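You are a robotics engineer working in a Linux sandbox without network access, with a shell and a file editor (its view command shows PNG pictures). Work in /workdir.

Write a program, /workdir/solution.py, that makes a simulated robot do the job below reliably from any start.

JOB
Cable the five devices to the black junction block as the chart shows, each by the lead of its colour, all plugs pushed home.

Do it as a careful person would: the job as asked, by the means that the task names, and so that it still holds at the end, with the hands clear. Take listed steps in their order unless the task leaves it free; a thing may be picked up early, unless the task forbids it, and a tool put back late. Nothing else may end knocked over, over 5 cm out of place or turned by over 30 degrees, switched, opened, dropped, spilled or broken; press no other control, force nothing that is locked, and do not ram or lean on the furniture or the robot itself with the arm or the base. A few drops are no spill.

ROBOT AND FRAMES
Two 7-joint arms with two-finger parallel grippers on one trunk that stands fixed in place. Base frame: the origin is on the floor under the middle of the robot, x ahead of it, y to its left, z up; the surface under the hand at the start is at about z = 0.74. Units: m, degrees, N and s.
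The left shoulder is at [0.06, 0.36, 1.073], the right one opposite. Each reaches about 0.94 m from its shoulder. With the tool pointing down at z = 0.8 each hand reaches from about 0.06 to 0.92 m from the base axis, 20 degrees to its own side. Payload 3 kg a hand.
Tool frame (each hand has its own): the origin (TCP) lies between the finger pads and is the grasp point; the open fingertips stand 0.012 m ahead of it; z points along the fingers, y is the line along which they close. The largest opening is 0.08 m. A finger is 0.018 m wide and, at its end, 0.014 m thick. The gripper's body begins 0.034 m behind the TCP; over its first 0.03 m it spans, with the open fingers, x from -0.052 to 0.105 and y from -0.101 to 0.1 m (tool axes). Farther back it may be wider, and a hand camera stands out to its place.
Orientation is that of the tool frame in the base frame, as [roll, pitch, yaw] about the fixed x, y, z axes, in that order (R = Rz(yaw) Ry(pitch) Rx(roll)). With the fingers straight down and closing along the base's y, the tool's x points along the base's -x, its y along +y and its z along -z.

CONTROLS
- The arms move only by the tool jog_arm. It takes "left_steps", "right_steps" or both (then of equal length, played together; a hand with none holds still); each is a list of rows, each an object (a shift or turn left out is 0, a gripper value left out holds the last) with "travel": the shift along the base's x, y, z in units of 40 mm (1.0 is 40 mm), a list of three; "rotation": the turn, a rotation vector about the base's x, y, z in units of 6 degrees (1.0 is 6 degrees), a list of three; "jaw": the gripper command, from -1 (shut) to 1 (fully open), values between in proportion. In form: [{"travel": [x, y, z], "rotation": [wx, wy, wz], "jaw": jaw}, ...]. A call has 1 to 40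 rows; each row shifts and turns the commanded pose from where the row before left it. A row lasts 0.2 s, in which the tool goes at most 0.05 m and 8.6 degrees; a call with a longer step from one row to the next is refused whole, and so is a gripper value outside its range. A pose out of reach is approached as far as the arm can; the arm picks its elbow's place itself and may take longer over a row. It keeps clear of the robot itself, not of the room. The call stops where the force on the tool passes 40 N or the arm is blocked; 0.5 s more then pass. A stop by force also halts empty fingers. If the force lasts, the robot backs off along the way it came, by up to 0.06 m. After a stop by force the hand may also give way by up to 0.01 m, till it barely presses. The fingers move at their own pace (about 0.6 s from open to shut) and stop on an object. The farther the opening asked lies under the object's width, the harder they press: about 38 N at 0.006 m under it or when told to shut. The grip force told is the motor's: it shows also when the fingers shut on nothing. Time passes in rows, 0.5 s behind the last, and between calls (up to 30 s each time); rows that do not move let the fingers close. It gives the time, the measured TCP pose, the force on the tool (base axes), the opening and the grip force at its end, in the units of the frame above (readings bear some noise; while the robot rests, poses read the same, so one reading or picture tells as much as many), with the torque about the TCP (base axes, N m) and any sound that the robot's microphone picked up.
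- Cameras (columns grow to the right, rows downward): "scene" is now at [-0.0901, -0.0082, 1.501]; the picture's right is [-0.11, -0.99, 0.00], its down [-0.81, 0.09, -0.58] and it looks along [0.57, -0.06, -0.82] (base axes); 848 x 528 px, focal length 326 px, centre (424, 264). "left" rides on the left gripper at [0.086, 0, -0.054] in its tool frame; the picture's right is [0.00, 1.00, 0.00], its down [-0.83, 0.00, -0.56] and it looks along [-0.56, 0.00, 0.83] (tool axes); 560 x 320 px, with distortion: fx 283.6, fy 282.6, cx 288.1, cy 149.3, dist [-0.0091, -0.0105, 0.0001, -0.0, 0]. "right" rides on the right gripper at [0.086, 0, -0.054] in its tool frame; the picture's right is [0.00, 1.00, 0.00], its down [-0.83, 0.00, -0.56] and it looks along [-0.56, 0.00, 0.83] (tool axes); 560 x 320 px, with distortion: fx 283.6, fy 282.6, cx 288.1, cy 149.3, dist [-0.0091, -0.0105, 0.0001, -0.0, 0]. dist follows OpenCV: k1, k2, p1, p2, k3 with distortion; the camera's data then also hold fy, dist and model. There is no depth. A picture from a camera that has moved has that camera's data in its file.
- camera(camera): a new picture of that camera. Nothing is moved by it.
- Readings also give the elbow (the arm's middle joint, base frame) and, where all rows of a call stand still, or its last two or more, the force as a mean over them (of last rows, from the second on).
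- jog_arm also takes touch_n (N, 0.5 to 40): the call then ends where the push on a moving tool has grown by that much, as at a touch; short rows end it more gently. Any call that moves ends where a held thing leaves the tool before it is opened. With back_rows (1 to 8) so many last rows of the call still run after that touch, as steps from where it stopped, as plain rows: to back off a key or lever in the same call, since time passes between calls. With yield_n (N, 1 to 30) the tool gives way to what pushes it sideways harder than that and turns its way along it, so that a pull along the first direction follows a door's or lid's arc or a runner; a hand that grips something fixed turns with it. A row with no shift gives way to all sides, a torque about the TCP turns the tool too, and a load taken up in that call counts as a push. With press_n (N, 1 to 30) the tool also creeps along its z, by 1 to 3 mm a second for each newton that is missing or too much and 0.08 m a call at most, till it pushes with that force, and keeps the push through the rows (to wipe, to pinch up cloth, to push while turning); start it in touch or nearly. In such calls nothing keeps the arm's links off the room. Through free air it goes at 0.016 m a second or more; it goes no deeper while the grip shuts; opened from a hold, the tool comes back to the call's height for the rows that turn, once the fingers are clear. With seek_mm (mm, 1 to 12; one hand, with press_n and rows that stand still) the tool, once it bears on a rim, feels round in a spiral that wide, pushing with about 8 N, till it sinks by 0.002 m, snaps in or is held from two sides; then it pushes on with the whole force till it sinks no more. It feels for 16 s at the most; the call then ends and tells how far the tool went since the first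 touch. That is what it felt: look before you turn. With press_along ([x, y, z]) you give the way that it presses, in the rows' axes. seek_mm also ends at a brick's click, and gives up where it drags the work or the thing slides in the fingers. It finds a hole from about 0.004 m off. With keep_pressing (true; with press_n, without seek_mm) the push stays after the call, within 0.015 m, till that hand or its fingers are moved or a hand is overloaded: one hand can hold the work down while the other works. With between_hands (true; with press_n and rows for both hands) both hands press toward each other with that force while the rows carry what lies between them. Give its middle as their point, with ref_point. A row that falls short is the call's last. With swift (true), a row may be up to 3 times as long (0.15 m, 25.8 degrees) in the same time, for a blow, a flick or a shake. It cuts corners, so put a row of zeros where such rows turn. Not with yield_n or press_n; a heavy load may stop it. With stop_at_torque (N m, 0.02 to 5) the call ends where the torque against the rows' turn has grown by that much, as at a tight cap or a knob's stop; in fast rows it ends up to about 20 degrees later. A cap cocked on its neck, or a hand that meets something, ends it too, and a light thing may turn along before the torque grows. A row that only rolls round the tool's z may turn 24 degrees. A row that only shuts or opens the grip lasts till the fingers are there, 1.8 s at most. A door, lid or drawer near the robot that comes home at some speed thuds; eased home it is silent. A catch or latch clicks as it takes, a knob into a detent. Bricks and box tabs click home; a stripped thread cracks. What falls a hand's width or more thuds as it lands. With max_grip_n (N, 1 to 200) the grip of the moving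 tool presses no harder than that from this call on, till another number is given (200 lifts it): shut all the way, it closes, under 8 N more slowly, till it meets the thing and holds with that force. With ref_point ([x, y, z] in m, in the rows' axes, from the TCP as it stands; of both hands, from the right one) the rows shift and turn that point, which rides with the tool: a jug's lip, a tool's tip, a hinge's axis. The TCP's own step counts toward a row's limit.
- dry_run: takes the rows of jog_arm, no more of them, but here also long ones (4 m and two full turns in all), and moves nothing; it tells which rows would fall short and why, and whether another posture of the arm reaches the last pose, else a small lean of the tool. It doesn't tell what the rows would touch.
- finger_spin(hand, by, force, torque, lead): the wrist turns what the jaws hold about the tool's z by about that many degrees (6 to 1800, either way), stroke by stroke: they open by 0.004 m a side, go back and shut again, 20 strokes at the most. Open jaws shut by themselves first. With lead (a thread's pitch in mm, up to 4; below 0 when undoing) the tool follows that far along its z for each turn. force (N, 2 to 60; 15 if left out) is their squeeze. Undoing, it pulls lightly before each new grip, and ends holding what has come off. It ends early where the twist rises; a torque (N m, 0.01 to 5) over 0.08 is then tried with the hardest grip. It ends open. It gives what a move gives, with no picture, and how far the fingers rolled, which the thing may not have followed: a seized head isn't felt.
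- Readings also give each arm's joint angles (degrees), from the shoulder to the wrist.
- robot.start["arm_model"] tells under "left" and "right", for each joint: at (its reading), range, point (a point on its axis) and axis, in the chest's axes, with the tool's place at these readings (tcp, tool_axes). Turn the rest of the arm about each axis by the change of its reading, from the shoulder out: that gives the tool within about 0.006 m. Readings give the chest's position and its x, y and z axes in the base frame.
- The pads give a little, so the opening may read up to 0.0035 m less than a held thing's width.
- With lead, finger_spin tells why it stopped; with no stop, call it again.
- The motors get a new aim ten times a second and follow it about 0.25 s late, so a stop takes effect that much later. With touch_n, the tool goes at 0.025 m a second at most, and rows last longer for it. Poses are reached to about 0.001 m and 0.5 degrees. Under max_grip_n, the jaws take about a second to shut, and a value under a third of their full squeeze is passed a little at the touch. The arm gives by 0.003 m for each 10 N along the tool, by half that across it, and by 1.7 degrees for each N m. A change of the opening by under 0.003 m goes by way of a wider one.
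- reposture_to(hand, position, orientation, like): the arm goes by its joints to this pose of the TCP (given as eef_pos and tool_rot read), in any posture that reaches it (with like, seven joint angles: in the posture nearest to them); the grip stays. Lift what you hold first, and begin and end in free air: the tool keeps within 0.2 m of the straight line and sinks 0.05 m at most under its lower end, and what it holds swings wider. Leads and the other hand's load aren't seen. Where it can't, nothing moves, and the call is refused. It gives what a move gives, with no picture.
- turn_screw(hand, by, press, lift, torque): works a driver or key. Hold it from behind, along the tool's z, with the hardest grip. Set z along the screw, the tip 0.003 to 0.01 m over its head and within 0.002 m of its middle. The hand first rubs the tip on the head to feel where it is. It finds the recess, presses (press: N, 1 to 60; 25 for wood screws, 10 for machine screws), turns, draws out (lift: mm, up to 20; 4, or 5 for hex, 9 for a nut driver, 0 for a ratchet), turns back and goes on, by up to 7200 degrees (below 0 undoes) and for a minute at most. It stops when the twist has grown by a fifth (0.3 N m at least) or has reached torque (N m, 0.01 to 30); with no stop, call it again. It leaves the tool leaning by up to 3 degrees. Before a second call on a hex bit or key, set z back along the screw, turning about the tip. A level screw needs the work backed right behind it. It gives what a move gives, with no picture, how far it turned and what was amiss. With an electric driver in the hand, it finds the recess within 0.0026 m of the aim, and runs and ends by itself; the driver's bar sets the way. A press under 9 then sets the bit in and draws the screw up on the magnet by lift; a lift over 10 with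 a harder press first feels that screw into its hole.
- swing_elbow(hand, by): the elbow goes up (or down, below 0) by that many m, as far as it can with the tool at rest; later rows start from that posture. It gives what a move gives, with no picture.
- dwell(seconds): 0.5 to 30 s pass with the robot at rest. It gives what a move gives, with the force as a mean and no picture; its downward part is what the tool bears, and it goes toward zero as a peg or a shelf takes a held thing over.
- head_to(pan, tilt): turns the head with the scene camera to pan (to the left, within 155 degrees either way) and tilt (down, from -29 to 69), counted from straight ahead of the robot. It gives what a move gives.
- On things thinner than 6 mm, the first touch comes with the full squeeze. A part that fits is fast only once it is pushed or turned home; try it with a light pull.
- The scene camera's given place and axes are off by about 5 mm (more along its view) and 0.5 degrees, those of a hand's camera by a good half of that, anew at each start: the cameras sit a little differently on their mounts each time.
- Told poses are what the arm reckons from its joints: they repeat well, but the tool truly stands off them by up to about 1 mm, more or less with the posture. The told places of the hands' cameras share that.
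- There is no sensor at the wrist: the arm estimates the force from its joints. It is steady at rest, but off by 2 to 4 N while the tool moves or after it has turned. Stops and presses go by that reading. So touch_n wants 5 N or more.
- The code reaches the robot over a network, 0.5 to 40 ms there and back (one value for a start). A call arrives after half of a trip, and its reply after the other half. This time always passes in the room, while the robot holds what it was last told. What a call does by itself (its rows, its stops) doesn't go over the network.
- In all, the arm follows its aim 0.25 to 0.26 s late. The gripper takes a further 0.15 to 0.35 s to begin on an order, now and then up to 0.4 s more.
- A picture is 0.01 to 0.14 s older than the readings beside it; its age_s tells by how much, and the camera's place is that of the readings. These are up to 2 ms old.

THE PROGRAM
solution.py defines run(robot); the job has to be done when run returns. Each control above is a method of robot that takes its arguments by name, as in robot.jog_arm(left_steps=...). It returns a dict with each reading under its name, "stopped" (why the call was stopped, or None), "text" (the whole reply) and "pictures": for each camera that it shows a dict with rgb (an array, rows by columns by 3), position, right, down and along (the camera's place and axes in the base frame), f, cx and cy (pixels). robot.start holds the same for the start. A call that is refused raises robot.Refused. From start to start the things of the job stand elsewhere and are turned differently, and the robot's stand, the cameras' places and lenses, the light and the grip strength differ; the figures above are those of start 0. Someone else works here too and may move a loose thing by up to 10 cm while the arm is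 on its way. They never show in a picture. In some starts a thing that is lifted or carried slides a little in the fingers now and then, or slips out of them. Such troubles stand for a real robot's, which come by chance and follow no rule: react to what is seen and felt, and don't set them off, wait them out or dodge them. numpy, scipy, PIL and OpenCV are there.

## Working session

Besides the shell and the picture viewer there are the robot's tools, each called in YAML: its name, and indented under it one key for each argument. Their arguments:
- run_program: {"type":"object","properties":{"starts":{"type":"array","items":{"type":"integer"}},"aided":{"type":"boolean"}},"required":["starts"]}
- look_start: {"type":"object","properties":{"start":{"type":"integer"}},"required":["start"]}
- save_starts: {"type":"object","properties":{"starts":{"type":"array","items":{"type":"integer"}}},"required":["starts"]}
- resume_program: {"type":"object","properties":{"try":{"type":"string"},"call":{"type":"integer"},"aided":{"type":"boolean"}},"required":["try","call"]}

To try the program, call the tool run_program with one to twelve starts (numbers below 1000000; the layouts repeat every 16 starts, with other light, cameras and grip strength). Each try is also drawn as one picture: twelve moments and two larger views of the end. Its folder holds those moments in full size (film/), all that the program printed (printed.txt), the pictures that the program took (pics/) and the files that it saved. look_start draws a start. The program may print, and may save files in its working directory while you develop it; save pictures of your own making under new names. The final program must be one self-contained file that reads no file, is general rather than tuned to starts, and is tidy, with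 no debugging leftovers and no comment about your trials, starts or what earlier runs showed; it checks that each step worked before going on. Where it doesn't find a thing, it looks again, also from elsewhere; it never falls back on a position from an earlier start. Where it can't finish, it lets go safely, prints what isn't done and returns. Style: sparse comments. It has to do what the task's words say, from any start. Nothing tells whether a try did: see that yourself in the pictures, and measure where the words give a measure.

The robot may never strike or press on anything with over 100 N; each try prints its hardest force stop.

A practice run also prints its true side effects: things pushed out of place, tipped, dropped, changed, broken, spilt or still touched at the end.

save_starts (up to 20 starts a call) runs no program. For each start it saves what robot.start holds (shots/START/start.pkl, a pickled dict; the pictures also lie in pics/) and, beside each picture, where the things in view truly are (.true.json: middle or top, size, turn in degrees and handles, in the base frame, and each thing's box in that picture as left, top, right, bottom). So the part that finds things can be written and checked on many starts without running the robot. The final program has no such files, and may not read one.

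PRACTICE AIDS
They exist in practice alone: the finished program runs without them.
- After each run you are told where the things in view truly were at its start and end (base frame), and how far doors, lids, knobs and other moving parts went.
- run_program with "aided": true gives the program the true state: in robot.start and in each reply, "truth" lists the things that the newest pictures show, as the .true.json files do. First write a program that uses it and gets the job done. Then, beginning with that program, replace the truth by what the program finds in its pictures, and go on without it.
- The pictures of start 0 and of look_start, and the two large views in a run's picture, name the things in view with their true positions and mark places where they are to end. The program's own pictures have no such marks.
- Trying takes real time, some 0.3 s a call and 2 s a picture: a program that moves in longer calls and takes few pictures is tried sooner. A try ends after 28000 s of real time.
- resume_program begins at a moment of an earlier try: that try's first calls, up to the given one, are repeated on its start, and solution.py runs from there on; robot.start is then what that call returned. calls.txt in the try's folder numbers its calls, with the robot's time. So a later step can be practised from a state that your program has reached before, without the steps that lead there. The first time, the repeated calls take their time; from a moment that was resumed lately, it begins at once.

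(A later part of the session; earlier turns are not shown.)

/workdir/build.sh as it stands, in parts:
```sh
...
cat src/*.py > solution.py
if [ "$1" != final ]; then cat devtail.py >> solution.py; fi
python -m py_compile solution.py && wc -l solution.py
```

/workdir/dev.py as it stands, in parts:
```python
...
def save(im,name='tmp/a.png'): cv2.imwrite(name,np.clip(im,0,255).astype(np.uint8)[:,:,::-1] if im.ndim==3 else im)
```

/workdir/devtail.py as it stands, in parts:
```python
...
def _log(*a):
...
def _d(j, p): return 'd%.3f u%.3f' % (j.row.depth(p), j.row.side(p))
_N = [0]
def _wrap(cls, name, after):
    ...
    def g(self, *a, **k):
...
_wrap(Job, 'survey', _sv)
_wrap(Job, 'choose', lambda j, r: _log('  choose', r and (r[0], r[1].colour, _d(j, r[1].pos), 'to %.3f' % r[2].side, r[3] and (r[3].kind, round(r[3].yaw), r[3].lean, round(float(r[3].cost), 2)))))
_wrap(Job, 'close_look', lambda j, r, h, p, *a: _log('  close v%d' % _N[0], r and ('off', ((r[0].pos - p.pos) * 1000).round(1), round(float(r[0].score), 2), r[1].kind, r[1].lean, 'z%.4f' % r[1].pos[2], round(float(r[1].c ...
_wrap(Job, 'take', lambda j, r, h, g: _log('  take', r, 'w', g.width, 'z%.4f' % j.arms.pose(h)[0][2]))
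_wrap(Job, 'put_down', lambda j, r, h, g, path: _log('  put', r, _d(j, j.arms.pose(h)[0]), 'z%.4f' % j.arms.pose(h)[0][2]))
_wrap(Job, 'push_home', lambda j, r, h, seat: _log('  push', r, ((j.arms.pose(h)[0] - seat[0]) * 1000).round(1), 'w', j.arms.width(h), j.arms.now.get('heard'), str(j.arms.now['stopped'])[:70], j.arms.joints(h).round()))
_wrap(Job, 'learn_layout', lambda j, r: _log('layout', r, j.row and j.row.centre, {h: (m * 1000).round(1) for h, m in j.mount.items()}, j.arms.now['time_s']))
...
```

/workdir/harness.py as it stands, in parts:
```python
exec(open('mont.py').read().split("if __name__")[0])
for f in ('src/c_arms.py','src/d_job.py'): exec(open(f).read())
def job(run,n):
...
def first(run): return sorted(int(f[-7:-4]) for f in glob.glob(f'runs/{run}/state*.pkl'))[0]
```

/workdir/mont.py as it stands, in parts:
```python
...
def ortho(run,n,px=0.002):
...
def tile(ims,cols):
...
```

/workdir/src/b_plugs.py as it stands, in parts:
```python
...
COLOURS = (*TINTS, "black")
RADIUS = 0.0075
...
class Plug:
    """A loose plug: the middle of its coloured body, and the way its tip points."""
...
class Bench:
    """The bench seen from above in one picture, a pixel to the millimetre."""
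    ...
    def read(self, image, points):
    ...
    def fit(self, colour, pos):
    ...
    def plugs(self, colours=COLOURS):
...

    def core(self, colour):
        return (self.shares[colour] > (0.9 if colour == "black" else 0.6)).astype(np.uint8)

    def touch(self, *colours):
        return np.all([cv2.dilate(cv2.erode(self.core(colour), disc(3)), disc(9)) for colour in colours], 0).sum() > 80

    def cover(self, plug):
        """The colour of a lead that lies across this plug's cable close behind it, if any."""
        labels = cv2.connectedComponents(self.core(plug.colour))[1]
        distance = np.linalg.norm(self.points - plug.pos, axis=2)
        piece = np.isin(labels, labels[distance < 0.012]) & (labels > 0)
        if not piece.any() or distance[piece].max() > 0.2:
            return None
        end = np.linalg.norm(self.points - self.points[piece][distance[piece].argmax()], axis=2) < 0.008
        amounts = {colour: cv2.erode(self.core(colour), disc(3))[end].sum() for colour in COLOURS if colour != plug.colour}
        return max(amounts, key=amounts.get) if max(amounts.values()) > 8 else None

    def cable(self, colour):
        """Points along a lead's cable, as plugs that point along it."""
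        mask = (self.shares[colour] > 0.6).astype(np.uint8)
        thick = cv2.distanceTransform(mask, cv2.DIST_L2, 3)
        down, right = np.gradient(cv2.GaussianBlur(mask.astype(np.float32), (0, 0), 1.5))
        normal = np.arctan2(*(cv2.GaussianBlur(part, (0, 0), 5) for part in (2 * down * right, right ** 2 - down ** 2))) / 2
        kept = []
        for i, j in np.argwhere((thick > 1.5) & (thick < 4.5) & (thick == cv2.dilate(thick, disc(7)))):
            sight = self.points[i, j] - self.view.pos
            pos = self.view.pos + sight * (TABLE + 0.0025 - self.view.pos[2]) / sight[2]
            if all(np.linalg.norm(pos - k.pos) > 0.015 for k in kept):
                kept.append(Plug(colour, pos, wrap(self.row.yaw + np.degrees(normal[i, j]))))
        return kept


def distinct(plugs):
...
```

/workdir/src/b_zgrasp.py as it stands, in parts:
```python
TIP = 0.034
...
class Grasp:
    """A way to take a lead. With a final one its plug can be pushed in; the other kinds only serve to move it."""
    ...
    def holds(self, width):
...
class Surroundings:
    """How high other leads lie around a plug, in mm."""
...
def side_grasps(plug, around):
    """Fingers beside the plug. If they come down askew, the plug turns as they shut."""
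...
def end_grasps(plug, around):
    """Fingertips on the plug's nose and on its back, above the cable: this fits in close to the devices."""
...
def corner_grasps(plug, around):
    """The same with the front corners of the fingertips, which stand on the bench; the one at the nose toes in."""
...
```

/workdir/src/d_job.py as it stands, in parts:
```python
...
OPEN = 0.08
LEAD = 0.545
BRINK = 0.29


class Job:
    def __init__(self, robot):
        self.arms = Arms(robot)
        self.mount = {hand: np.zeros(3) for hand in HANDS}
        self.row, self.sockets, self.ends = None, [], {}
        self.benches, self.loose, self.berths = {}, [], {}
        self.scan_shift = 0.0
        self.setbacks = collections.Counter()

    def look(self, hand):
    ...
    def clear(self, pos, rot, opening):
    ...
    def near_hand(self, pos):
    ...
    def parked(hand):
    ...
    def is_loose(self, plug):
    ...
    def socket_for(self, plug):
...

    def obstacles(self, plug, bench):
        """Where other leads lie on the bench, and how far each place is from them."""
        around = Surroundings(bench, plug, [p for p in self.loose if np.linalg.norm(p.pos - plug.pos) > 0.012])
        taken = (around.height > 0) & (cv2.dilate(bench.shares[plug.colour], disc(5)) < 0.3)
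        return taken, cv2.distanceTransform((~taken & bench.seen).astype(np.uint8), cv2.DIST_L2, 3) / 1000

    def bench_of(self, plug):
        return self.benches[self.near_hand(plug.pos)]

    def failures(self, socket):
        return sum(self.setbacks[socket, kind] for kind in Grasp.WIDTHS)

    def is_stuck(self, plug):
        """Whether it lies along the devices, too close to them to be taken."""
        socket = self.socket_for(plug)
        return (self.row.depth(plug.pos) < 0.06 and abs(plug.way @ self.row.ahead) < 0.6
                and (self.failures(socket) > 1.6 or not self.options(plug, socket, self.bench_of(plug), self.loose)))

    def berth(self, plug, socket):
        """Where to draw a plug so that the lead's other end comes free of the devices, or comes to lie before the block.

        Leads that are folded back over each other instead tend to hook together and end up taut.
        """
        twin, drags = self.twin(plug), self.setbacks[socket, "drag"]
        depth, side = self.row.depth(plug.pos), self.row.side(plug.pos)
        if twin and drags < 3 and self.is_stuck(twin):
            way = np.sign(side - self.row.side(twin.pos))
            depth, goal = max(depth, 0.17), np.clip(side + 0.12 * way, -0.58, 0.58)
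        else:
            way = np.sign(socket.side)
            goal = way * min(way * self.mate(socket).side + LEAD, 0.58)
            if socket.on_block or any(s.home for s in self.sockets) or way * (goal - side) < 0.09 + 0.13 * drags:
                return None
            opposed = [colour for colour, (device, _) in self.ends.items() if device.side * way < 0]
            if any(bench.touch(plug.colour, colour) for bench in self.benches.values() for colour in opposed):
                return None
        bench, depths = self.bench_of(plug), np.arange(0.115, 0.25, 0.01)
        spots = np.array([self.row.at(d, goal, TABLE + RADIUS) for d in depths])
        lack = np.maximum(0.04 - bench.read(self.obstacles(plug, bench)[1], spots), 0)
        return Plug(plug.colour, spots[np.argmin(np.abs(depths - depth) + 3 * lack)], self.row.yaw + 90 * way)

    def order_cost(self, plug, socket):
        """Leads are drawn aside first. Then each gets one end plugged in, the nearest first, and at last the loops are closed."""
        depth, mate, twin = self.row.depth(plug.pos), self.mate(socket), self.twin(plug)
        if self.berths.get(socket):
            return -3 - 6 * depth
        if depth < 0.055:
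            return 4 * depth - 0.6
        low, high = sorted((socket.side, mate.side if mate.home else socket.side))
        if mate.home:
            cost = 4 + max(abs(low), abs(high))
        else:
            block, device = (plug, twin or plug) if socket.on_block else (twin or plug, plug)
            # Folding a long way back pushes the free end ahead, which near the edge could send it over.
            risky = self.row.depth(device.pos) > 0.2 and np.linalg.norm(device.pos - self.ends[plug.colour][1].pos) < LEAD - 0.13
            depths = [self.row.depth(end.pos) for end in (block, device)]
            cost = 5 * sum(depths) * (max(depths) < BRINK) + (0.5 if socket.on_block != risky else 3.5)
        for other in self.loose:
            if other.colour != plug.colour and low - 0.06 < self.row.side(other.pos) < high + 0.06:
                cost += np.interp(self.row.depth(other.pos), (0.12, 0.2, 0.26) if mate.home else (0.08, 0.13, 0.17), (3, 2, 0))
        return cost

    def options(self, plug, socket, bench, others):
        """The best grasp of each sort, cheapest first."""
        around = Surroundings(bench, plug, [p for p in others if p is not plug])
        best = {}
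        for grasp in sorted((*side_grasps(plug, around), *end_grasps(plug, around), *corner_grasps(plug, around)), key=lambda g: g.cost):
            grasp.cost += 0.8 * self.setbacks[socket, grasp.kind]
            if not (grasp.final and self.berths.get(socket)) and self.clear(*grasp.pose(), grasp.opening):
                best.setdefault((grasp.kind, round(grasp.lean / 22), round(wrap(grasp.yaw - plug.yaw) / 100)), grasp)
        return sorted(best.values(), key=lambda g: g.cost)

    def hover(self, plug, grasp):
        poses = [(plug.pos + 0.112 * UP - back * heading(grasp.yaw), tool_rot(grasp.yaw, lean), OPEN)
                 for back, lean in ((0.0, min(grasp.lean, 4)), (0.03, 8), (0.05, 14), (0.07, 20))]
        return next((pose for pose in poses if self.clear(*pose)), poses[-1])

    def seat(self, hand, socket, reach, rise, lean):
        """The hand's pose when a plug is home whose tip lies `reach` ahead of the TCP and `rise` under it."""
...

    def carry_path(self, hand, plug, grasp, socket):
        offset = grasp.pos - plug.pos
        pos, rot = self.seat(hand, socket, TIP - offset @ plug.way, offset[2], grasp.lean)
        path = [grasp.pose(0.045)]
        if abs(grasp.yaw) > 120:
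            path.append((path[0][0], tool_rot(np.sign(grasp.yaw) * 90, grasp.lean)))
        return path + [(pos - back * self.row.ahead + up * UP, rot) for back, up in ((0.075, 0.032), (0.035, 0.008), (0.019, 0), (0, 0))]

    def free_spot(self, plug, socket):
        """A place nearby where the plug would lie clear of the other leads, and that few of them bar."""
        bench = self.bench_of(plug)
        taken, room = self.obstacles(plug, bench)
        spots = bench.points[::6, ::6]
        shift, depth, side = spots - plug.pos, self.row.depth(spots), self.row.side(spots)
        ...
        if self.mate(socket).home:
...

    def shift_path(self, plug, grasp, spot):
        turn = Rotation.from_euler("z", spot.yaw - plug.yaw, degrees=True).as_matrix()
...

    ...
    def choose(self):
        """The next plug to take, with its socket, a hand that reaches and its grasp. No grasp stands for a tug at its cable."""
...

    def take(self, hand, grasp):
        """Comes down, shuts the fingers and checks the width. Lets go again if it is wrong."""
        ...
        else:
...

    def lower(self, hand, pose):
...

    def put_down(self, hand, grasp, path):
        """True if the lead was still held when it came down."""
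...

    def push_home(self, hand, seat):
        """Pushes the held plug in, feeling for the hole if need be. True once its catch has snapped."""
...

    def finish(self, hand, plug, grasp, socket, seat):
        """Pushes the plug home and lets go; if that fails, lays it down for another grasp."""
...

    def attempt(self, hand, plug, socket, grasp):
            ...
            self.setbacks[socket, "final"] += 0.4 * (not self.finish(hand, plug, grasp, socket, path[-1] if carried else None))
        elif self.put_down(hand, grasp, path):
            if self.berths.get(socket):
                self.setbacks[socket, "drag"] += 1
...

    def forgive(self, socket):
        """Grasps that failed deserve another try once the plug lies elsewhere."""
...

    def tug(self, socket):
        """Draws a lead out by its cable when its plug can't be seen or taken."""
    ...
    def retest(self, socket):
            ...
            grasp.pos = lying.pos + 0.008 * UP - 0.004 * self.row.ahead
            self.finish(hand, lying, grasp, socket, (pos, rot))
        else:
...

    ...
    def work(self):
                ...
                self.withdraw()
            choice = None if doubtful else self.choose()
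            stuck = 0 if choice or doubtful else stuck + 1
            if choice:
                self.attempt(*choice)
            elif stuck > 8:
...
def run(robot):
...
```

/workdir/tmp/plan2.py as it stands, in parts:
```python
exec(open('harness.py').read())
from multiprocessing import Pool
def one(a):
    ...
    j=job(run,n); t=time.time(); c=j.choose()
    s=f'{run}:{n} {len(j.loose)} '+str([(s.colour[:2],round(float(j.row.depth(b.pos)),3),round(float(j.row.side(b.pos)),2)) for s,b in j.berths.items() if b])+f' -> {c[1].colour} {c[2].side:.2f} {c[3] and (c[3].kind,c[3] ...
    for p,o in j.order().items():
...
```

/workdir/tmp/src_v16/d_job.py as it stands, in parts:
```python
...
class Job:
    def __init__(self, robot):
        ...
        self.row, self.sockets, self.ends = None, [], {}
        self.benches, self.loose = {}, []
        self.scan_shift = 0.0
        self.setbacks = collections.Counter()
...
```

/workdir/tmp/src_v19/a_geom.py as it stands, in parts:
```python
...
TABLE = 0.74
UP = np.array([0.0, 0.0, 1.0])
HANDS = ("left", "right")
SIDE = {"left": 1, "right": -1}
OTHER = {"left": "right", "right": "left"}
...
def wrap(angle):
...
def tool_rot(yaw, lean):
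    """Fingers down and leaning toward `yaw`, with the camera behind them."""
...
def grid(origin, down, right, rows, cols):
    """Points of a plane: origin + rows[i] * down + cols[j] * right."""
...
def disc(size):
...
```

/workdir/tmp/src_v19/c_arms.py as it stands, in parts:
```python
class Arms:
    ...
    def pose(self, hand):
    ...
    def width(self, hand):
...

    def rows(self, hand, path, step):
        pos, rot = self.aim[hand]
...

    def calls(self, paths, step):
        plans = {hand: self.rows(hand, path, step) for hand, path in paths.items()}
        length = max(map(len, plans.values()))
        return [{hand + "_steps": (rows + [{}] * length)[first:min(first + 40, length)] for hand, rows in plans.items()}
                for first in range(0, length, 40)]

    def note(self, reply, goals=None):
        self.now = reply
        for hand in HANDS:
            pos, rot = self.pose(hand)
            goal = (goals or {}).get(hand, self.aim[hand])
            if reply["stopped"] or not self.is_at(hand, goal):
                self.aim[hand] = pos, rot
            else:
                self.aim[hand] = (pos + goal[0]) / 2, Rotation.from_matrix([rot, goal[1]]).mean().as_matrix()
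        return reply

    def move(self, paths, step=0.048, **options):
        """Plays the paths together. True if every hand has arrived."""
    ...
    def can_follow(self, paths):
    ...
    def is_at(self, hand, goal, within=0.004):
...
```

View /workdir/tmp/a.png

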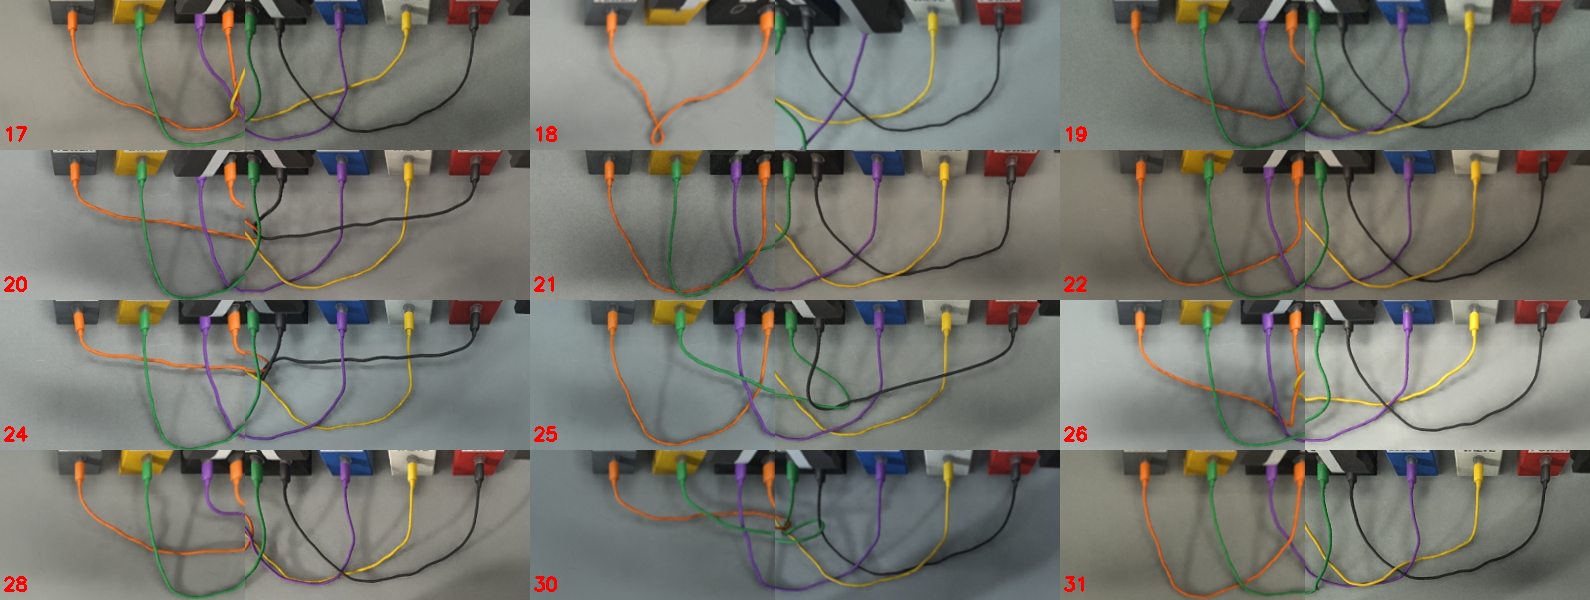

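```bash
cd /workdir && grep -n -A8 "green.*to -0.0[34]" runs/022_start17/log.txt | cut -c1-250 | head -14; ./lg.sh 022_start26 | cut -c1-330;  grep -n  "push" runs/022_start26/log.txt runs/022_start17/log.txt | cut -c1-220; sed -n 50,120p src/b_row.py
```

```text
35:  choose ('left', 'green', 'd0.296 u-0.026', 'to -0.037', ('final', -99, 20, 0.0))
36-  close v25 ('off', array([-1.5,  1. ,  0. ]), 0.89, 'final', 20, 'z0.7556', 0.0)
37-  take True w 0.0137 z0.7554
38-  push True [1.7 0.5 0.1] w 0.0137 snap None [  38.   43.    5.   99.  142.  -28. -106.]
39-    move ['left'] {} SHORT None None [(array([0.481, 0.129, 0.895]), array([  29.,   22.,    6.,  114.,  164.,  -32., -133.]))]
40-    reposture left True [ -3. -33.  -2. 151.  -2.  77.  -3.] 145.6
41-    reposture right True [ 22. -28.   1. 147.   6.  75.  20.] 148.5
42-T148 survey v27 or(89,309,92|0.90) or(18,-217,-78|0.87) gr(259,395,99|0.84) pu(170,151,87|0.89) pu(194,-382,-92|0.87) ye(131,-329,-87|0.91) ye(109,195,110|0.90) bl(217,-581,-91|0.87) bl(198,-52,86|0.86)
43-  choose ('left', 'orange', 'd0.089 u0.309', 'to 0.309', ('corners', -12, 20, 1.71))
== 022_start26

v9 [cf5]l gr(252,212)>188 (ends,0,-25,1.95) e.87 put 
v12 [cf2]r bl(151,-269)>-413 (side,-92,4,1.0) s.91 put 
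v15 l ye(29,221)>-2 (corners,-6,20,1.75) c.92 |move [left] {step: 0.03} SHORT None None put |move [left] {} SHORT None None [(([0.411, 0.331, 0.999]), ([-139., 15., 150., 141., 163., -33., -163.]))] 
v18 r or(50,-416)>44 (ends,0,12,1.62) e.88 put 
v21 r or(130,-471)>44 (final,-90,20,0.0) f.92 OK |from [-19.8 0. -0.8] 
     ~ [-10.3 -0.6 -1. ] F[-3. -1. 1.] w0.0135 None ): the force on the tool changed by as much as was asked; the commanded p 
     ~ [-14.2 -0.5 0.2] F[-0. -0. -0.] w0.0132 None 
     ~ [-0. 1. 1.6] F[ 0. 0. -2.] w0.0132 snap ): it sank and bears again, or is held from two sides; the commanded pose is n 
v24 l ye(147,211)>-2 (final,107,20,0.3) f.86 OK 
v27 l or(55,150)>298 (ends,31,20,1.8) e.87 put |move [left] {} SHORT None None [(([0.409, 0.345, 0.885]), ([ 48., 15., -60., 141., -139., -33., 120.]))] 
v30 l pu(160,157)>90 (final,85,20,0.0) f.84 OK 
v33 l bl(161,-15)>-94 (ends,-2,12,1.63) e.78 put 
v36 l bl(181,23)>-94 (ends,0,12,1.86) e.81 put 
v39 l bl(178,62)>-94 (corners,-10,20,2.01) c.84 put |move [left] {} SHORT None None [(([0.366, 0.215, 0.855]), ([ 122., 0., -116., 164., -90., -7., 70.]))] 
v42 l bl(179,84)>-94 (ends,-10,12,1.88) e.83 put 
v45 l bl(173,117)>-94 (final,88,20,0.0) f.85 OK 
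v48 l gr(283,-40)>-48 (final,-96,20,0.0) f.91 OK |move [left] {} SHORT None None [(([0.48 , 0.133, 0.896]), ([ 29., 22., 5., 115., 164., -33., -134.]))] 
v51 r bl(140,-457)>-413 (final,-64,20,0.0) f.89 OK 
v54 r pu(234,-351)>-192 (final,-111,20,0.0) f.9 OK 
v57 l or(131,207)>298 (final,117,20,0.0) f.86 OK |move [left] {} SHORT None None [(([0.476, 0.399, 0.888]), ([-132., -25., 113., 135., -125., -33., 119.]))] 
v60 r ye(109,-363)>-302 (final,-77,20,0.0) f.89 OK 
v63 NONE 
v65 NONE put |tugged green 0.188 
v67 l gr(46,362)>188 (corners,-43,20,1.8) c.89 |FORCE jog_arm {} stopped in row 1 (left hand): the force on the tool passed i 545.6 |move [left] {} SHORT None stopped in row 1 (left hand): the force on the tool passed its limit at 40 N (the readings are from put 
v70 l gr(135,382)>188 (final,74,20,0.0) f.82 OK 
v73 |check_row v79 []
runs/022_start26/log.txt:42:  push True [-0.   1.   1.6] w 0.0132 snap stopped in row 5 (right hand): it sank and bears again, or is held fro [-101.  -50.  149.  102.   18.   25.   43.]
runs/022_start26/log.txt:52:  push True [-2.2  0.7 -0.6] w 0.0135 snap stopped in row 9 (left hand): the force on the tool changed by as much [-122.  -30.  156.  139.    2.   -2.   36.]
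runs/022_start26/log.txt:66:  push True [-0.7  1.1 -0.9] w 0.0138 snap stopped in row 9 (left hand): the force on the tool changed by as much [-137.  -27.  154.  145.  -28.   -9.   51.]
runs/022_start26/log.txt:96:  push True [ 0.1  0.6 -0. ] w 0.0138 snap stopped in row 10 (left hand): the force on the tool changed by as muc [-93. -45. 139. 123.  54.  14.   6.]
runs/022_start26/log.txt:101:  push True [1.2 0.7 0.3] w 0.0138 snap None [ 28.  45.  20. 102. 123. -33. -90.]
runs/022_start26/log.txt:109:  push True [-1.   2.5  0.5] w 0.0135 snap stopped in row 10 (right hand): the force on the tool changed by as mu [-100.  -49.  120.  140.  106.   30.  -66.]
runs/022_start26/log.txt:114:  push True [-1.   0.8  0.1] w 0.0135 snap stopped in row 9 (right hand): the force on the tool changed by as muc [-68. -82. 108. 129. 103.  52. -20.]
runs/022_start26/log.txt:119:  push True [1.  1.5 0.3] w 0.0138 snap stopped in row 10 (left hand): the force on the tool changed by as muc [-154.  -34.  137.  140.  -76.  -26.   71.]
runs/022_start26/log.txt:127:  push True [-1.5  1.1 -0.1] w 0.0135 snap stopped in row 10 (right hand): the force on the tool changed by as mu [ 41.  27. -23. 146. -14. -10.  37.]
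runs/022_start26/log.txt:146:  push True [-0.7  1.3  0.1] w 0.0138 snap stopped in row 10 (left hand): the force on the tool changed by as muc [-86. -68. 111. 142. 110.  46. -54.]
runs/022_start17/log.txt:38:  push True [1.7 0.5 0.1] w 0.0137 snap None [  38.   43.    5.   99.  142.  -28. -106.]
runs/022_start17/log.txt:68:  push True [-1.2 -0.2 -0.3] w 0.0137 snap stopped in row 9 (left hand): the force on the tool changed by as much [-73. -76. 109. 138. 107.  50. -36.]
runs/022_start17/log.txt:74:  push True [ 0.2  0.3 -1.2] w 0.0137 snap stopped in row 10 (left hand): the force on the tool changed by as muc [-77. -64. 115. 133.  98.  37. -32.]
runs/022_start17/log.txt:85:  push True [-0.7 -0.1 -0.9] w 0.0137 snap stopped in row 9 (left hand): the force on the tool changed by as much [-100.  -39.  141.  131.   70.    9.  -18.]
runs/022_start17/log.txt:96:  push True [-0.3 -0.2 -0.8] w 0.0137 snap stopped in row 9 (left hand): the force on the tool changed by as much [-70. -75. 112. 120.  90.  44.  -8.]
runs/022_start17/log.txt:101:  push True [-2.3 -0.   0.1] w 0.0137 snap stopped in row 10 (left hand): the force on the tool changed by as muc [-99. -70. 109. 143. 113.  54. -70.]
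runs/022_start17/log.txt:113:  push True [ 0.4  0.8 -0.7] w 0.0137 snap stopped in row 9 (right hand): the force on the tool changed by as muc [-75. -64. 117. 129.  93.  35. -22.]
runs/022_start17/log.txt:118:  push True [ 0.8  0.5 -0.1] w 0.0137 snap stopped in row 10 (right hand): the force on the tool changed by as mu [-76. -74. 110. 138. 108.  48. -39.]
runs/022_start17/log.txt:123:  push True [ 2.4 -0.2 -0.2] w 0.0137 snap None [-84. -80. 108. 143. 115.  58. -53.]
runs/022_start17/log.txt:142:  push True [-2.9  0.5 -0.4] w 0.0137 snap stopped in row 10 (left hand): the force on the tool changed by as muc [ 30.  26. -27. 148. -40. -14.  48.]
    spread = (cv2.filter2D(tone ** 2, -1, whole / whole.sum()) - mean ** 2).sum(2)
    rings = sum(float(band.sum() / whole.sum()) * (cv2.filter2D(tone, -1, band / band.sum()) - mean) ** 2 for band in bands)
    inside = cv2.erode(seen.astype(np.uint8), disc(41), borderValue=0)
    score = rings.sum(2) / (spread + 0.15) * inside
    peaks = np.argwhere((score == cv2.dilate(score, np.ones((61, 61)))) & (score > 0.45))
    return [points[i, j] for i, j in peaks]


def meeting_point(rays):
    across = [np.eye(3) - np.outer(way, way) for _, way in rays]
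    point = np.linalg.solve(sum(across), sum(a @ start for a, (start, _) in zip(across, rays)))
    return point, max(np.linalg.norm(a @ (point - start)) for a, (start, _) in zip(across, rays))


def fit_row(views, row):
    """The row's plane as each hand measures it, from rings that it saw twice."""
    points = {}
    for hand, own in views.items():
        rings = [(view, point) for view in own for point in find_rings(view, row)]
        meetings = [meeting_point([(a.pos, unit(p - a.pos)), (b.pos, unit(q - b.pos))])
                    for (a, p), (b, q) in itertools.combinations(rings, 2) if a is not b and np.linalg.norm(p - q) < 0.03]
        points[hand] = np.array([p for p, miss in meetings if miss < 0.002 and abs(row.depth(p)) < 0.035])
        if len(points[hand]) < 3:
            return None
    pairs = [p - q for p, q in itertools.permutations(np.vstack(list(points.values())), 2) if row.side(p) - row.side(q) > 0.15]
    turned = Row(row.centre, np.median([yaw_of(pair) - 90 for pair in pairs]) if pairs else row.yaw)
    return {hand: Row(turned.at(np.median(turned.depth(own)), 0, 0), turned.yaw) for hand, own in points.items()}


class Socket:
    """A socket, where each hand sees it, and the picture of its label."""

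    def __init__(self, sightings, row):
        slant = lambda view, point: abs(row.side(point) - row.side(view.pos)) + 0.05
        mean = lambda some: np.average([p for _, _, p in some], 0, [slant(v, p) ** -2 for _, v, p in some])
        self.pos = mean(sightings)
        self.place = {hand: mean([s for s in sightings if s[0] == hand] or sightings) for hand in HANDS}
        self.side = row.side(self.pos)
        self.on_block = abs(self.side) < 2.6 * PITCH
        _, view, point = min(sightings, key=lambda s: slant(*s[1:]))
        half = 0.0105 if self.on_block else 0.0325
        patch = grid(point + 0.0245 * UP, -UP, -row.left, np.linspace(-0.0075, 0.0075, 31), np.arange(-half, half, 0.0005))
        self.label = view.sample(patch)[0].mean(2)
        self.face = grid(point, UP, row.left, *[np.arange(-0.011, 0.011, 0.0005)] * 2)
        self.empty, self.seen_from = view.sample(self.face)[0].mean(2), view.pos
        self.colour = None
        self.home = self.doubtful = False

    def looks_empty(self, views):
        view = min(views, key=lambda v: np.linalg.norm(v.pos - self.seen_from))
        now = view.sample(self.face)[0].mean(2)
        return cv2.matchTemplate(now, self.empty[3:-3, 3:-3], cv2.TM_CCOEFF_NORMED).max() > 0.85


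def find_sockets(views, rows):
    sightings = [(hand, view, point) for hand, own in views.items() for view in own for point in find_rings(view, rows[hand])]
    height = np.median([point[2] for _, _, point in sightings])
    row = rows["left"]
    sightings = sorted((s for s in sightings if abs(s[2][2] - height) < 0.004), key=lambda s: -row.side(s[2]))
    groups = []
    for sighting in sightings:
        if not groups or np.linalg.norm(groups[-1][-1][2] - sighting[2]) > 0.012:
            groups.append([])
        groups[-1].append(sighting)
    return [Socket(group, row) for group in groups]
```

```bash
cd /workdir && cp -r src tmp/src_v22 && python3 - <<'E'
def sub(f,a,b):
    s=open(f).read(); assert s.count(a)==1,(f,a,s.count(a)); open(f,'w').write(s.replace(a,b))
def between(f,a,b,new):
    s=open(f).read(); i=s.index(a); k=s.index(b,i); open(f,'w').write(s[:i]+new+s[k:])

c='src/c_arms.py'
between(c,'    def rows(self','    def note(self','''    def calls(self, paths, step):
        """The rows of the paths, in which the hands pass their waypoints together."""
        rows, at = {hand: [] for hand in paths}, dict(self.aim)
        for items in itertools.zip_longest(*paths.values()):
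            poses = {hand: item if isinstance(item, tuple) else at[hand][:2] for hand, item in zip(paths, items)}
            shifts = {hand: pose[0] - at[hand][0] for hand, pose in poses.items()}
            spins = {hand: Rotation.from_matrix(pose[1] @ at[hand][1].T).as_rotvec(degrees=True) for hand, pose in poses.items()}
            n = int(max(max(np.linalg.norm(shifts[hand]) / step, np.linalg.norm(spins[hand]) / (175 * max(step, 0.02))) for hand in paths)) + 1
            for hand, item in zip(paths, items):
                row = {"travel": list(shifts[hand] / n / 0.04), "rotation": list(spins[hand] / n / 6)} if isinstance(item, tuple) else {}
                row.update({"jaw": opening / 0.04 - 1 for opening in ([item] if np.isscalar(item) else poses[hand][2:])})
                rows[hand] += [row] * n
            at.update(poses)
        return [{hand + "_steps": own[first:first + 40] for hand, own in rows.items()} for first in range(0, max(map(len, rows.values())), 40)]

''')

p='src/b_plugs.py'
between(p,'    def core(self','    def cable(self','''    def core(self, colour):
        return (self.shares[colour] > (0.9 if colour == "black" else 0.6)).astype(np.uint8)

    def cover(self, plug, within):
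        """The colour of a lead that lies across this plug's cable, if any does within that distance."""
        labels = cv2.connectedComponents(self.core(plug.colour))[1]
        distance = np.linalg.norm(self.points - plug.pos, axis=2)
        piece = np.isin(labels, labels[distance < 0.012]) & (labels > 0)
        if not piece.any() or distance[piece].max() > within or (piece & ~ndimage.binary_erosion(self.seen, iterations=3)).any():
            return None
        end = np.linalg.norm(self.points - self.points[piece][distance[piece].argmax()], axis=2) < 0.008
        amounts = {colour: cv2.erode(self.core(colour), disc(3))[end].sum() for colour in COLOURS if colour != plug.colour}
        return max(amounts, key=amounts.get) if max(amounts.values()) > 8 else None

    def room(self, own):
        """How far each place is from all leads but the one with these plugs."""
        taken = np.any([cv2.erode(self.core(colour), disc(3)) for colour in COLOURS if colour != own[0].colour], 0)
        for plug in own:
            taken &= np.linalg.norm(self.points - plug.pos - 0.024 * plug.way, axis=2) > 0.016
        return np.minimum(cv2.distanceTransform((~taken).astype(np.uint8), cv2.DIST_L2, 3) / 1000, 0.1)

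''')

j='src/d_job.py'
sub(j,'''LEAD = 0.545
BRINK = 0.29
''','''LANE = (0.05, 0.58)


class Pick:
    """A plug to take with one hand: to push it into its socket or, if the grasp doesn't allow that, to lay it on a spot."""

    def __init__(self, hand, plug, socket, grasp, spot=None, lift=0.022):
        self.hand, self.plug, self.socket, self.grasp, self.spot, self.lift = hand, plug, socket, grasp, spot, lift
''')
sub(j,'''        self.benches, self.loose, self.berths = {}, [], {}
''','''        self.benches, self.loose = {}, []
''')
between(j,'    def obstacles(self','    def order_cost(','''    def bench_of(self, plug):
        return self.benches[self.near_hand(plug.pos)]

    def failures(self, socket):
        return sum(self.setbacks[socket, kind] for kind in Grasp.WIDTHS)

    def is_stuck(self, plug):
        """Whether it lies along the devices, too close to them to be taken."""
        return (self.row.depth(plug.pos) < 0.06 and abs(plug.way @ self.row.ahead) < 0.6
                and (self.failures(self.socket_for(plug)) > 1.6 or not self.options(plug, self.socket_for(plug), self.bench_of(plug), self.loose)))

    def lane(self, pair, depths, start, end):
        """The one of these depths that suits a lead best from side `start` to `end`, and how much room it leaves."""
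        bench = self.benches["left" if end > 0 else "right"]
        lanes = grid(self.row.at(0, 0, TABLE + RADIUS), -self.row.ahead, self.row.left, depths, np.linspace(start, end, 100))
        room = bench.read(bench.room(pair), lanes).min(1)
        best = np.argmin(np.abs(depths - depths[0]) + 1.5 * np.maximum(0.05 - room, 0) + 10 * np.maximum(0.022 - room, 0))
        return depths[best], room[best]

    def freeing_spot(self, plug):
        """Where to draw a plug so that the lead's other end comes away from the devices, if it has to."""
        twin = self.twin(plug)
        if not twin or self.setbacks[plug.colour, "drawn"] > 2 or not self.is_stuck(twin):
            return None
        way = np.sign((plug.pos - twin.pos) @ self.row.left)
        side = np.clip(self.row.side(plug.pos) + 0.12 * way, -LANE[1], LANE[1])
        depth = self.lane((plug, twin), np.append(0.18, np.arange(0.13, 0.24, 0.005)), side - 0.03 * way, side + 0.03 * way)[0]
        return Plug(plug.colour, self.row.at(depth, side, TABLE + RADIUS), self.row.yaw + 90 * way)

    def choose_lead(self):
        """Picks for both hands that carry a lead to a lane of its own on its device's side; upper leads go first.

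        Leads that are plugged in from where they lie would hook together and end up taut.
        """
        pairs = {p.colour: (p, self.twin(p)) for p in self.loose if self.twin(p) and self.row.side(p.pos) > self.row.side(self.twin(p).pos)}
        covers = {colour: {self.bench_of(p).cover(p, 0.6) for p in pair} - {None} for colour, pair in pairs.items()}
        choices = []
        for colour, pair in pairs.items():
            way = np.sign(self.ends[colour][0].side)
            sides = sorted(way * np.array(LANE), reverse=True)
            in_place = all(abs(self.row.side(p.pos) - side) < 0.06 and 0.11 < self.row.depth(p.pos) < 0.285 for p, side in zip(pair, sides))
            if self.setbacks[colour, "lane"] < 3 and (not in_place or any(colour in upper for upper in covers.values())):
                depth, room = self.lane(pair, np.append(0.245, np.arange(0.125, 0.272, 0.005)), way * (LANE[0] - 0.03), way * LANE[1])
                spots = [Plug(colour, self.row.at(depth, side, TABLE + RADIUS), self.row.yaw + turn) for side, turn in zip(sides, (90, -90))]
                cost = 3 * len(covers[colour]) + 60 * max(0.022 - room, 0) + 0.5 * self.setbacks[colour, "lane"]
                choices.append((cost - sum(self.row.depth(p.pos) for p in pair), pair, spots))
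        for _, pair, spots in sorted(choices, key=lambda c: c[0]):
            if any(self.freeing_spot(plug) for plug in pair):
                return None
            picks = [self.first_in_reach(Pick(hand, plug, self.socket_for(plug), grasp, spot, 0.075)
                                         for grasp in self.options(plug, self.socket_for(plug), self.bench_of(plug), self.loose, False))
                     for hand, plug, spot in zip(HANDS, pair, spots)]
            if all(picks):
                self.setbacks[pair[0].colour, "lane"] += 0.5
                return sorted(picks, key=lambda pick: -pick.grasp.cost)
        return None

''')
between(j,'    def order_cost(','    def hover(','''    def order_cost(self, plug, socket):
        """Each lead gets one end plugged in, the nearest first, and at last the loops are closed."""
        depth, mate, twin = self.row.depth(plug.pos), self.mate(socket), self.twin(plug)
        if depth < 0.055:
            return 4 * depth - 0.6
        low, high = sorted((socket.side, mate.side if mate.home else socket.side))
        if mate.home:
            cost = 4 + max(abs(low), abs(high))
        else:
            block, device = (plug, twin or plug) if socket.on_block else (twin or plug, plug)
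            # Folding a long way back pushes the free end ahead, which near the edge could send it over.
            risky = twin is not None and self.row.depth(device.pos) > 0.2 and np.linalg.norm(device.pos - self.ends[plug.colour][1].pos) < 0.415
            cost = 10 * self.row.depth(block.pos) + (0.5 if socket.on_block != risky else 3.5)
        for other in self.loose:
            if other.colour != plug.colour and low - 0.06 < self.row.side(other.pos) < high + 0.06:
                cost += np.interp(self.row.depth(other.pos), (0.12, 0.2, 0.26) if mate.home else (0.08, 0.13, 0.17), (3, 2, 0))
        return cost

    def options(self, plug, socket, bench, others, final=True):
        """The best grasp of each sort, cheapest first."""
        around = Surroundings(bench, plug, [p for p in others if p is not plug])
        best = {}
        for grasp in sorted((*side_grasps(plug, around), *end_grasps(plug, around), *corner_grasps(plug, around)), key=lambda g: g.cost):
            grasp.cost += 0.8 * self.setbacks[socket, grasp.kind]
            if (final or not grasp.final) and grasp.cost < 7 and self.clear(*grasp.pose(), grasp.opening):
                best.setdefault((grasp.kind, round(grasp.lean / 22), round(wrap(grasp.yaw - plug.yaw) / 100)), grasp)
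        return sorted(best.values(), key=lambda g: g.cost)

''')
between(j,'    def carry_path(','    def free_spot(','''    def carry_path(self, pick):
        grasp, offset = pick.grasp, pick.grasp.pos - pick.plug.pos
        pos, rot = self.seat(pick.hand, pick.socket, TIP - offset @ pick.plug.way, offset[2], grasp.lean)
        path = [grasp.pose(0.045)]
        if abs(grasp.yaw) > 120:
            path.append((path[0][0], tool_rot(np.sign(grasp.yaw) * 90, grasp.lean)))
        return path + [(pos - back * self.row.ahead + up * UP, rot) for back, up in ((0.075, 0.032), (0.035, 0.008), (0.019, 0), (0, 0))]

''')
sub(j,'''    def free_spot(self, plug, socket):''','''    def free_spot(self, plug, socket):''')
sub(j,'''        taken, room = self.obstacles(plug, bench)
''','''        around = Surroundings(bench, plug, [p for p in self.loose if np.linalg.norm(p.pos - plug.pos) > 0.012])
        taken = (around.height > 0) & (cv2.dilate(bench.shares[plug.colour], disc(5)) < 0.3)
        room = cv2.distanceTransform((~taken & bench.seen).astype(np.uint8), cv2.DIST_L2, 3) / 1000
''')
between(j,'    def shift_path(','    def take(self','''    def shift_path(self, pick):
        plug, grasp, spot = pick.plug, pick.grasp, pick.spot or self.free_spot(pick.plug, pick.socket)
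        turn = Rotation.from_euler("z", spot.yaw - plug.yaw, degrees=True).as_matrix()
        pos, rot = spot.pos + turn @ (grasp.pos - plug.pos), turn @ grasp.rot
        if not self.clear(pos, rot, grasp.opening):
            rot = grasp.rot
        away = 0.5 * self.row.ahead * (self.row.depth(plug.pos) < 0.06)
        return [(grasp.pos + pick.lift * (UP - away), grasp.rot), (pos + pick.lift * UP, rot), (pos + 0.01 * UP, rot), (pos, rot)]

    def reaches(self, hand, path):
        return self.arms.can_follow({hand: path, OTHER[hand]: [self.parked(OTHER[hand])]})

    def first_in_reach(self, picks):
        """The first pick whose whole way the arm can follow, including the way back out."""
        for pick in picks:
            if not pick.grasp:
                return pick
            path = self.carry_path(pick) if pick.grasp.final else self.shift_path(pick)
            if self.reaches(pick.hand, [self.hover(pick.plug, pick.grasp), pick.grasp.pose(), *path, (path[-1][0] + 0.035 * UP, path[-1][1])]):
                return pick
        return None

    def order(self):
        """Each loose plug's place in the order. Where leads cross, the upper one goes first, or it would be carried along."""
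        costs = {plug: self.order_cost(plug, self.socket_for(plug)) for plug in self.loose}
        order = dict(costs)
        for plug in self.loose:
            colour = costs[plug] > 0 and self.bench_of(plug).cover(plug, 0.2)
            for upper in self.loose:
                if upper.colour == colour and np.linalg.norm(upper.pos - plug.pos) < 0.2:
                    order[upper] = min(order[upper], max(costs[plug] - 0.5, 0))
                    order[plug] += 1
        return order

    def choose_plug(self):
        """The next pick for one hand. One without a grasp stands for a tug at the plug's cable."""
        choices = []
        at_edge = {p.colour for p in self.loose if self.row.depth(p.pos) > 0.22 and not any(s.home for s in self.ends[p.colour])}
        for plug, order in self.order().items():
            socket, spot = self.socket_for(plug), self.freeing_spot(plug)
            # Moves that push a bight outward wait until no lead is left that it could sweep off the bench.
            wait = 10 * bool(at_edge - {plug.colour})
            for grasp, hand in itertools.product(self.options(plug, socket, self.bench_of(plug), self.loose, not spot), HANDS):
                across = max(-SIDE[hand] * ((plug.pos + socket.pos)[1] / 2 if grasp.final else plug.pos[1]), 0)
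                sweeps = self.mate(socket).home if grasp.final else plug.way @ self.row.ahead > 0.6
                if across < 0.45:
                    cost = (-4 if spot else order) + wait * sweeps + 0.3 * grasp.cost + 0.4 * max(grasp.cost - 2.2, 0) + 2 * across
                    choices.append((cost, Pick(hand, plug, socket, grasp, spot)))
            cost = max(order, 0) + wait + 2.4 + self.setbacks[socket, "tug"] - 0.25 * min(self.failures(socket), 4)
            choices.append((cost, Pick(None, plug, socket, None)))
        pick = self.first_in_reach(pick for _, pick in sorted(choices, key=lambda c: c[0]))
        if pick and pick.spot:
            self.setbacks[pick.plug.colour, "drawn"] += 0.7
        return pick and [pick]

    def close_look(self, pick):
        """Finds the plug again from just above it, and settles the grasp."""
        plug, planned = pick.plug, pick.grasp
        if not self.arms.is_at(pick.hand, self.hover(plug, planned), 0.02):
            return None
        depth, side = self.row.depth(plug.pos), self.row.side(plug.pos)
        bench = Bench(self.look(pick.hand), self.row, (depth - 0.08, depth + 0.08), (side - 0.08, side + 0.08))
        seen = [p for p in distinct(bench.plugs() + [bench.fit(plug.colour, plug.pos)]) if self.is_loose(p)]
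        same = [p for p in seen if p.colour == plug.colour and np.linalg.norm(p.pos - plug.pos) < 0.025 and p.way @ plug.way > 0.9]
        grasps = self.options(same[0], pick.socket, bench, [p for p in seen if p.score > 0.6], not pick.spot) if same else []
        return self.first_in_reach(Pick(pick.hand, same[0], pick.socket, grasp, pick.spot, pick.lift) for grasp in grasps
                                   if abs(wrap(grasp.yaw - planned.yaw)) < 45 and grasp.cost < planned.cost + 2.5)

''')
between(j,'    def put_down(','    def push_home(','''    def put_down(self, grasps, paths):
        """Takes each hand along its path and lets go. True if all was still held when it came down."""
        holding = lambda hand: self.arms.width(hand) > 0.7 * Grasp.WIDTHS[grasps[hand].kind][0]
        if all(map(holding, paths)) and not self.arms.move({hand: path[:-1] for hand, path in paths.items()}, step=0.03):
            if all(map(holding, paths)) and "left the tool" in str(self.arms.now["stopped"]):
                self.arms.move({hand: [0.0] + path[-3:-1] for hand, path in paths.items()}, step=0.03)
        held = [hand for hand in paths if holding(hand)]
        for hand in held:
            pos, rot = self.arms.aim[hand]
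            self.lower(hand, (np.append(pos[:2], paths[hand][-1][0][2]), rot))
        self.arms.move({hand: [grasp.opening] for hand, grasp in grasps.items()})
        return len(held) == len(paths)

''')
between(j,'    def finish(','    def forgive(','''    def finish(self, pick, seat):
        """Pushes the plug home and lets go; if that fails, lays it down for another grasp."""
        hand, socket = pick.hand, pick.socket
        socket.home = seat is not None and self.push_home(hand, seat)
        socket.doubtful = False
        if socket.home:
            self.arms.move({hand: [0.03]})
        elif self.arms.width(hand) > 0.009:
            pos, rot = self.arms.aim[hand]
            depth = self.row.depth(pos)
            out = [(pos - max(back - depth, 0) * self.row.ahead + up * UP, rot) for back, up in ((0.05, 0), (0.11, max(TABLE + 0.08 - pos[2], 0)))]
            self.put_down({hand: pick.grasp}, {hand: out + self.shift_path(pick)[1:]})
        return socket.home

    def grip(self, planned):
        """Gets hold of all the plugs or of none. Returns the picks as they were taken."""
        hovers = {pick.hand: self.hover(pick.plug, pick.grasp) for pick in planned}
        self.arms.move({hand: [hovers.get(hand, self.parked(hand))] for hand in HANDS})
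        picks = []
        for plan in planned:
            pick = self.close_look(plan)
            if not pick or not self.take(pick.hand, pick.grasp):
                grasp = (pick or plan).grasp
                self.setbacks[plan.socket, grasp.kind] += 1
                self.setbacks[plan.socket, "side"] += grasp.final and grasp.width is not None
                for taken in picks:
                    self.arms.move({taken.hand: [taken.grasp.opening]})
                return []
            picks.append(pick)
        return picks

    def attempt(self, planned):
        if not planned[0].grasp:
            return self.tug(planned[0].socket)
        picks = self.grip(planned)
        if picks and picks[0].grasp.final:
            pick, path = picks[0], self.carry_path(picks[0])
            carried = self.arms.move({pick.hand: path[:-1]}) and pick.grasp.holds(self.arms.width(pick.hand))
            self.setbacks[pick.socket, "final"] += 0.4 * (not self.finish(pick, path[-1] if carried else None))
        elif picks:
            done = self.put_down({pick.hand: pick.grasp for pick in picks}, {pick.hand: self.shift_path(pick) for pick in picks})
            for pick in picks:
                for socket in self.ends[pick.plug.colour] * done:
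                    self.forgive(socket)
                self.setbacks[pick.socket, pick.grasp.kind] += 0.3 if done else 0.7

''')
sub(j,'self.put_down(hand, grasp, path):\n                    self.forgive','self.put_down({hand: grasp}, {hand: path}):\n                    self.forgive')
sub(j,'self.finish(hand, lying, grasp, socket, (pos, rot))','self.finish(Pick(hand, lying, socket, grasp), (pos, rot))')
sub(j,'''            choice = None if doubtful else self.choose()
            stuck = 0 if choice or doubtful else stuck + 1
            if choice:
                self.attempt(*choice)''','''            picks = not doubtful and (len(waiting) == len(self.sockets) and self.choose_lead() or self.choose_plug())
            stuck = 0 if picks or doubtful else stuck + 1
            if picks:
                self.attempt(picks)''')

d='devtail.py'
between(d,"_wrap(Job, 'choose',","_wrap(Job, 'take'",'''def _ch(j, r):
    for p in r or [None]:
        _log('  choose', p and (p.hand, p.plug.colour, _d(j, p.plug.pos), 'to %.3f' % p.socket.side, p.grasp and (p.grasp.kind, round(p.grasp.yaw), p.grasp.lean, round(float(p.grasp.cost), 2))))
        if p and p.spot: _log('  spot', _d(j, p.spot.pos))
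_wrap(Job, 'choose_plug', _ch)
_wrap(Job, 'choose_lead', lambda j, r: r and _ch(j, r))
_wrap(Job, 'close_look', lambda j, r, p: _log('  close v%d' % _N[0], r and ('off', ((r.plug.pos - p.plug.pos) * 1000).round(1), round(float(r.plug.score), 2), r.grasp.kind, r.grasp.lean, 'z%.4f' % r.grasp.pos[2], round(float(r.grasp.cost), 2))))
''')
between(d,"_wrap(Job, 'put_down'","_wrap(Job, 'push_home'","_wrap(Job, 'put_down', lambda j, r, g, paths: _log('  put', r, *[_d(j, j.arms.pose(h)[0]) for h in paths]))\n")
E
./build.sh; cat > tmp/plan3.py <<'E'
exec(open('harness.py').read())
from multiprocessing import Pool
def one(run):
    n=first(run); j=job(run,n); t=time.time(); c=j.choose_lead()
    cov=[(p.colour[:2],j.bench_of(p).cover(p,0.6)) for p in j.loose]
    im=ortho(run,n,0.0016)[:,90:-70].copy()
    cv2.putText(im,run[4:]+' '+' '.join(f'{a}<{b[:2]}' for a,b in cov if b),(30,14),0,0.5,(255,255,255),1)
    return f'{run} '+str(c and [(p.plug.colour,p.grasp.kind,round(float(j.row.depth(p.spot.pos)),3)) for p in c])+f' {time.time()-t:.1f}s',im
with Pool(2) as P: R=P.map(one,sys.argv[1:])
for s,_ in R: print(s)
save(tile([im for _,im in R],3))
E
python3 tmp/plan3.py 019_start16 022_start17 022_start18 022_start19 022_start20 022_start21 022_start22 019_start23 022_start24 022_start25 022_start26 019_start27 022_start28 019_start29 022_start30 022_start31 017_start3 017_start12
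```

```text
1282 solution.py
019_start16 [('green', 'side', 0.27), ('green', 'side', 0.27)] 0.3s
022_start17 [('green', 'side', 0.245), ('green', 'side', 0.245)] 0.3s
022_start18 [('green', 'side', 0.245), ('green', 'side', 0.245)] 0.3s
022_start19 [('green', 'side', 0.27), ('green', 'side', 0.27)] 0.4s
022_start20 [('green', 'side', 0.25), ('green', 'side', 0.25)] 0.3s
022_start21 [('green', 'side', 0.27), ('green', 'side', 0.27)] 0.3s
022_start22 [('black', 'side', 0.27), ('black', 'side', 0.27)] 0.4s
019_start23 [('green', 'side', 0.265), ('green', 'side', 0.265)] 0.3s
022_start24 [('green', 'side', 0.27), ('green', 'side', 0.27)] 0.3s
022_start25 [('purple', 'side', 0.155), ('purple', 'side', 0.155)] 0.3s
022_start26 [('green', 'side', 0.245), ('green', 'side', 0.245)] 0.3s
019_start27 [('green', 'side', 0.27), ('green', 'side', 0.27)] 0.3s
022_start28 [('green', 'side', 0.27), ('green', 'side', 0.27)] 0.3s
019_start29 [('green', 'side', 0.26), ('green', 'side', 0.26)] 0.3s
022_start30 [('green', 'side', 0.245), ('green', 'side', 0.245)] 0.3s
022_start31 [('green', 'side', 0.26), ('green', 'side', 0.26)] 0.3s
017_start3 [('green', 'side', 0.27), ('green', 'side', 0.27)] 0.4s
017_start12 [('green', 'side', 0.27), ('green', 'side', 0.27)] 0.3s
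```

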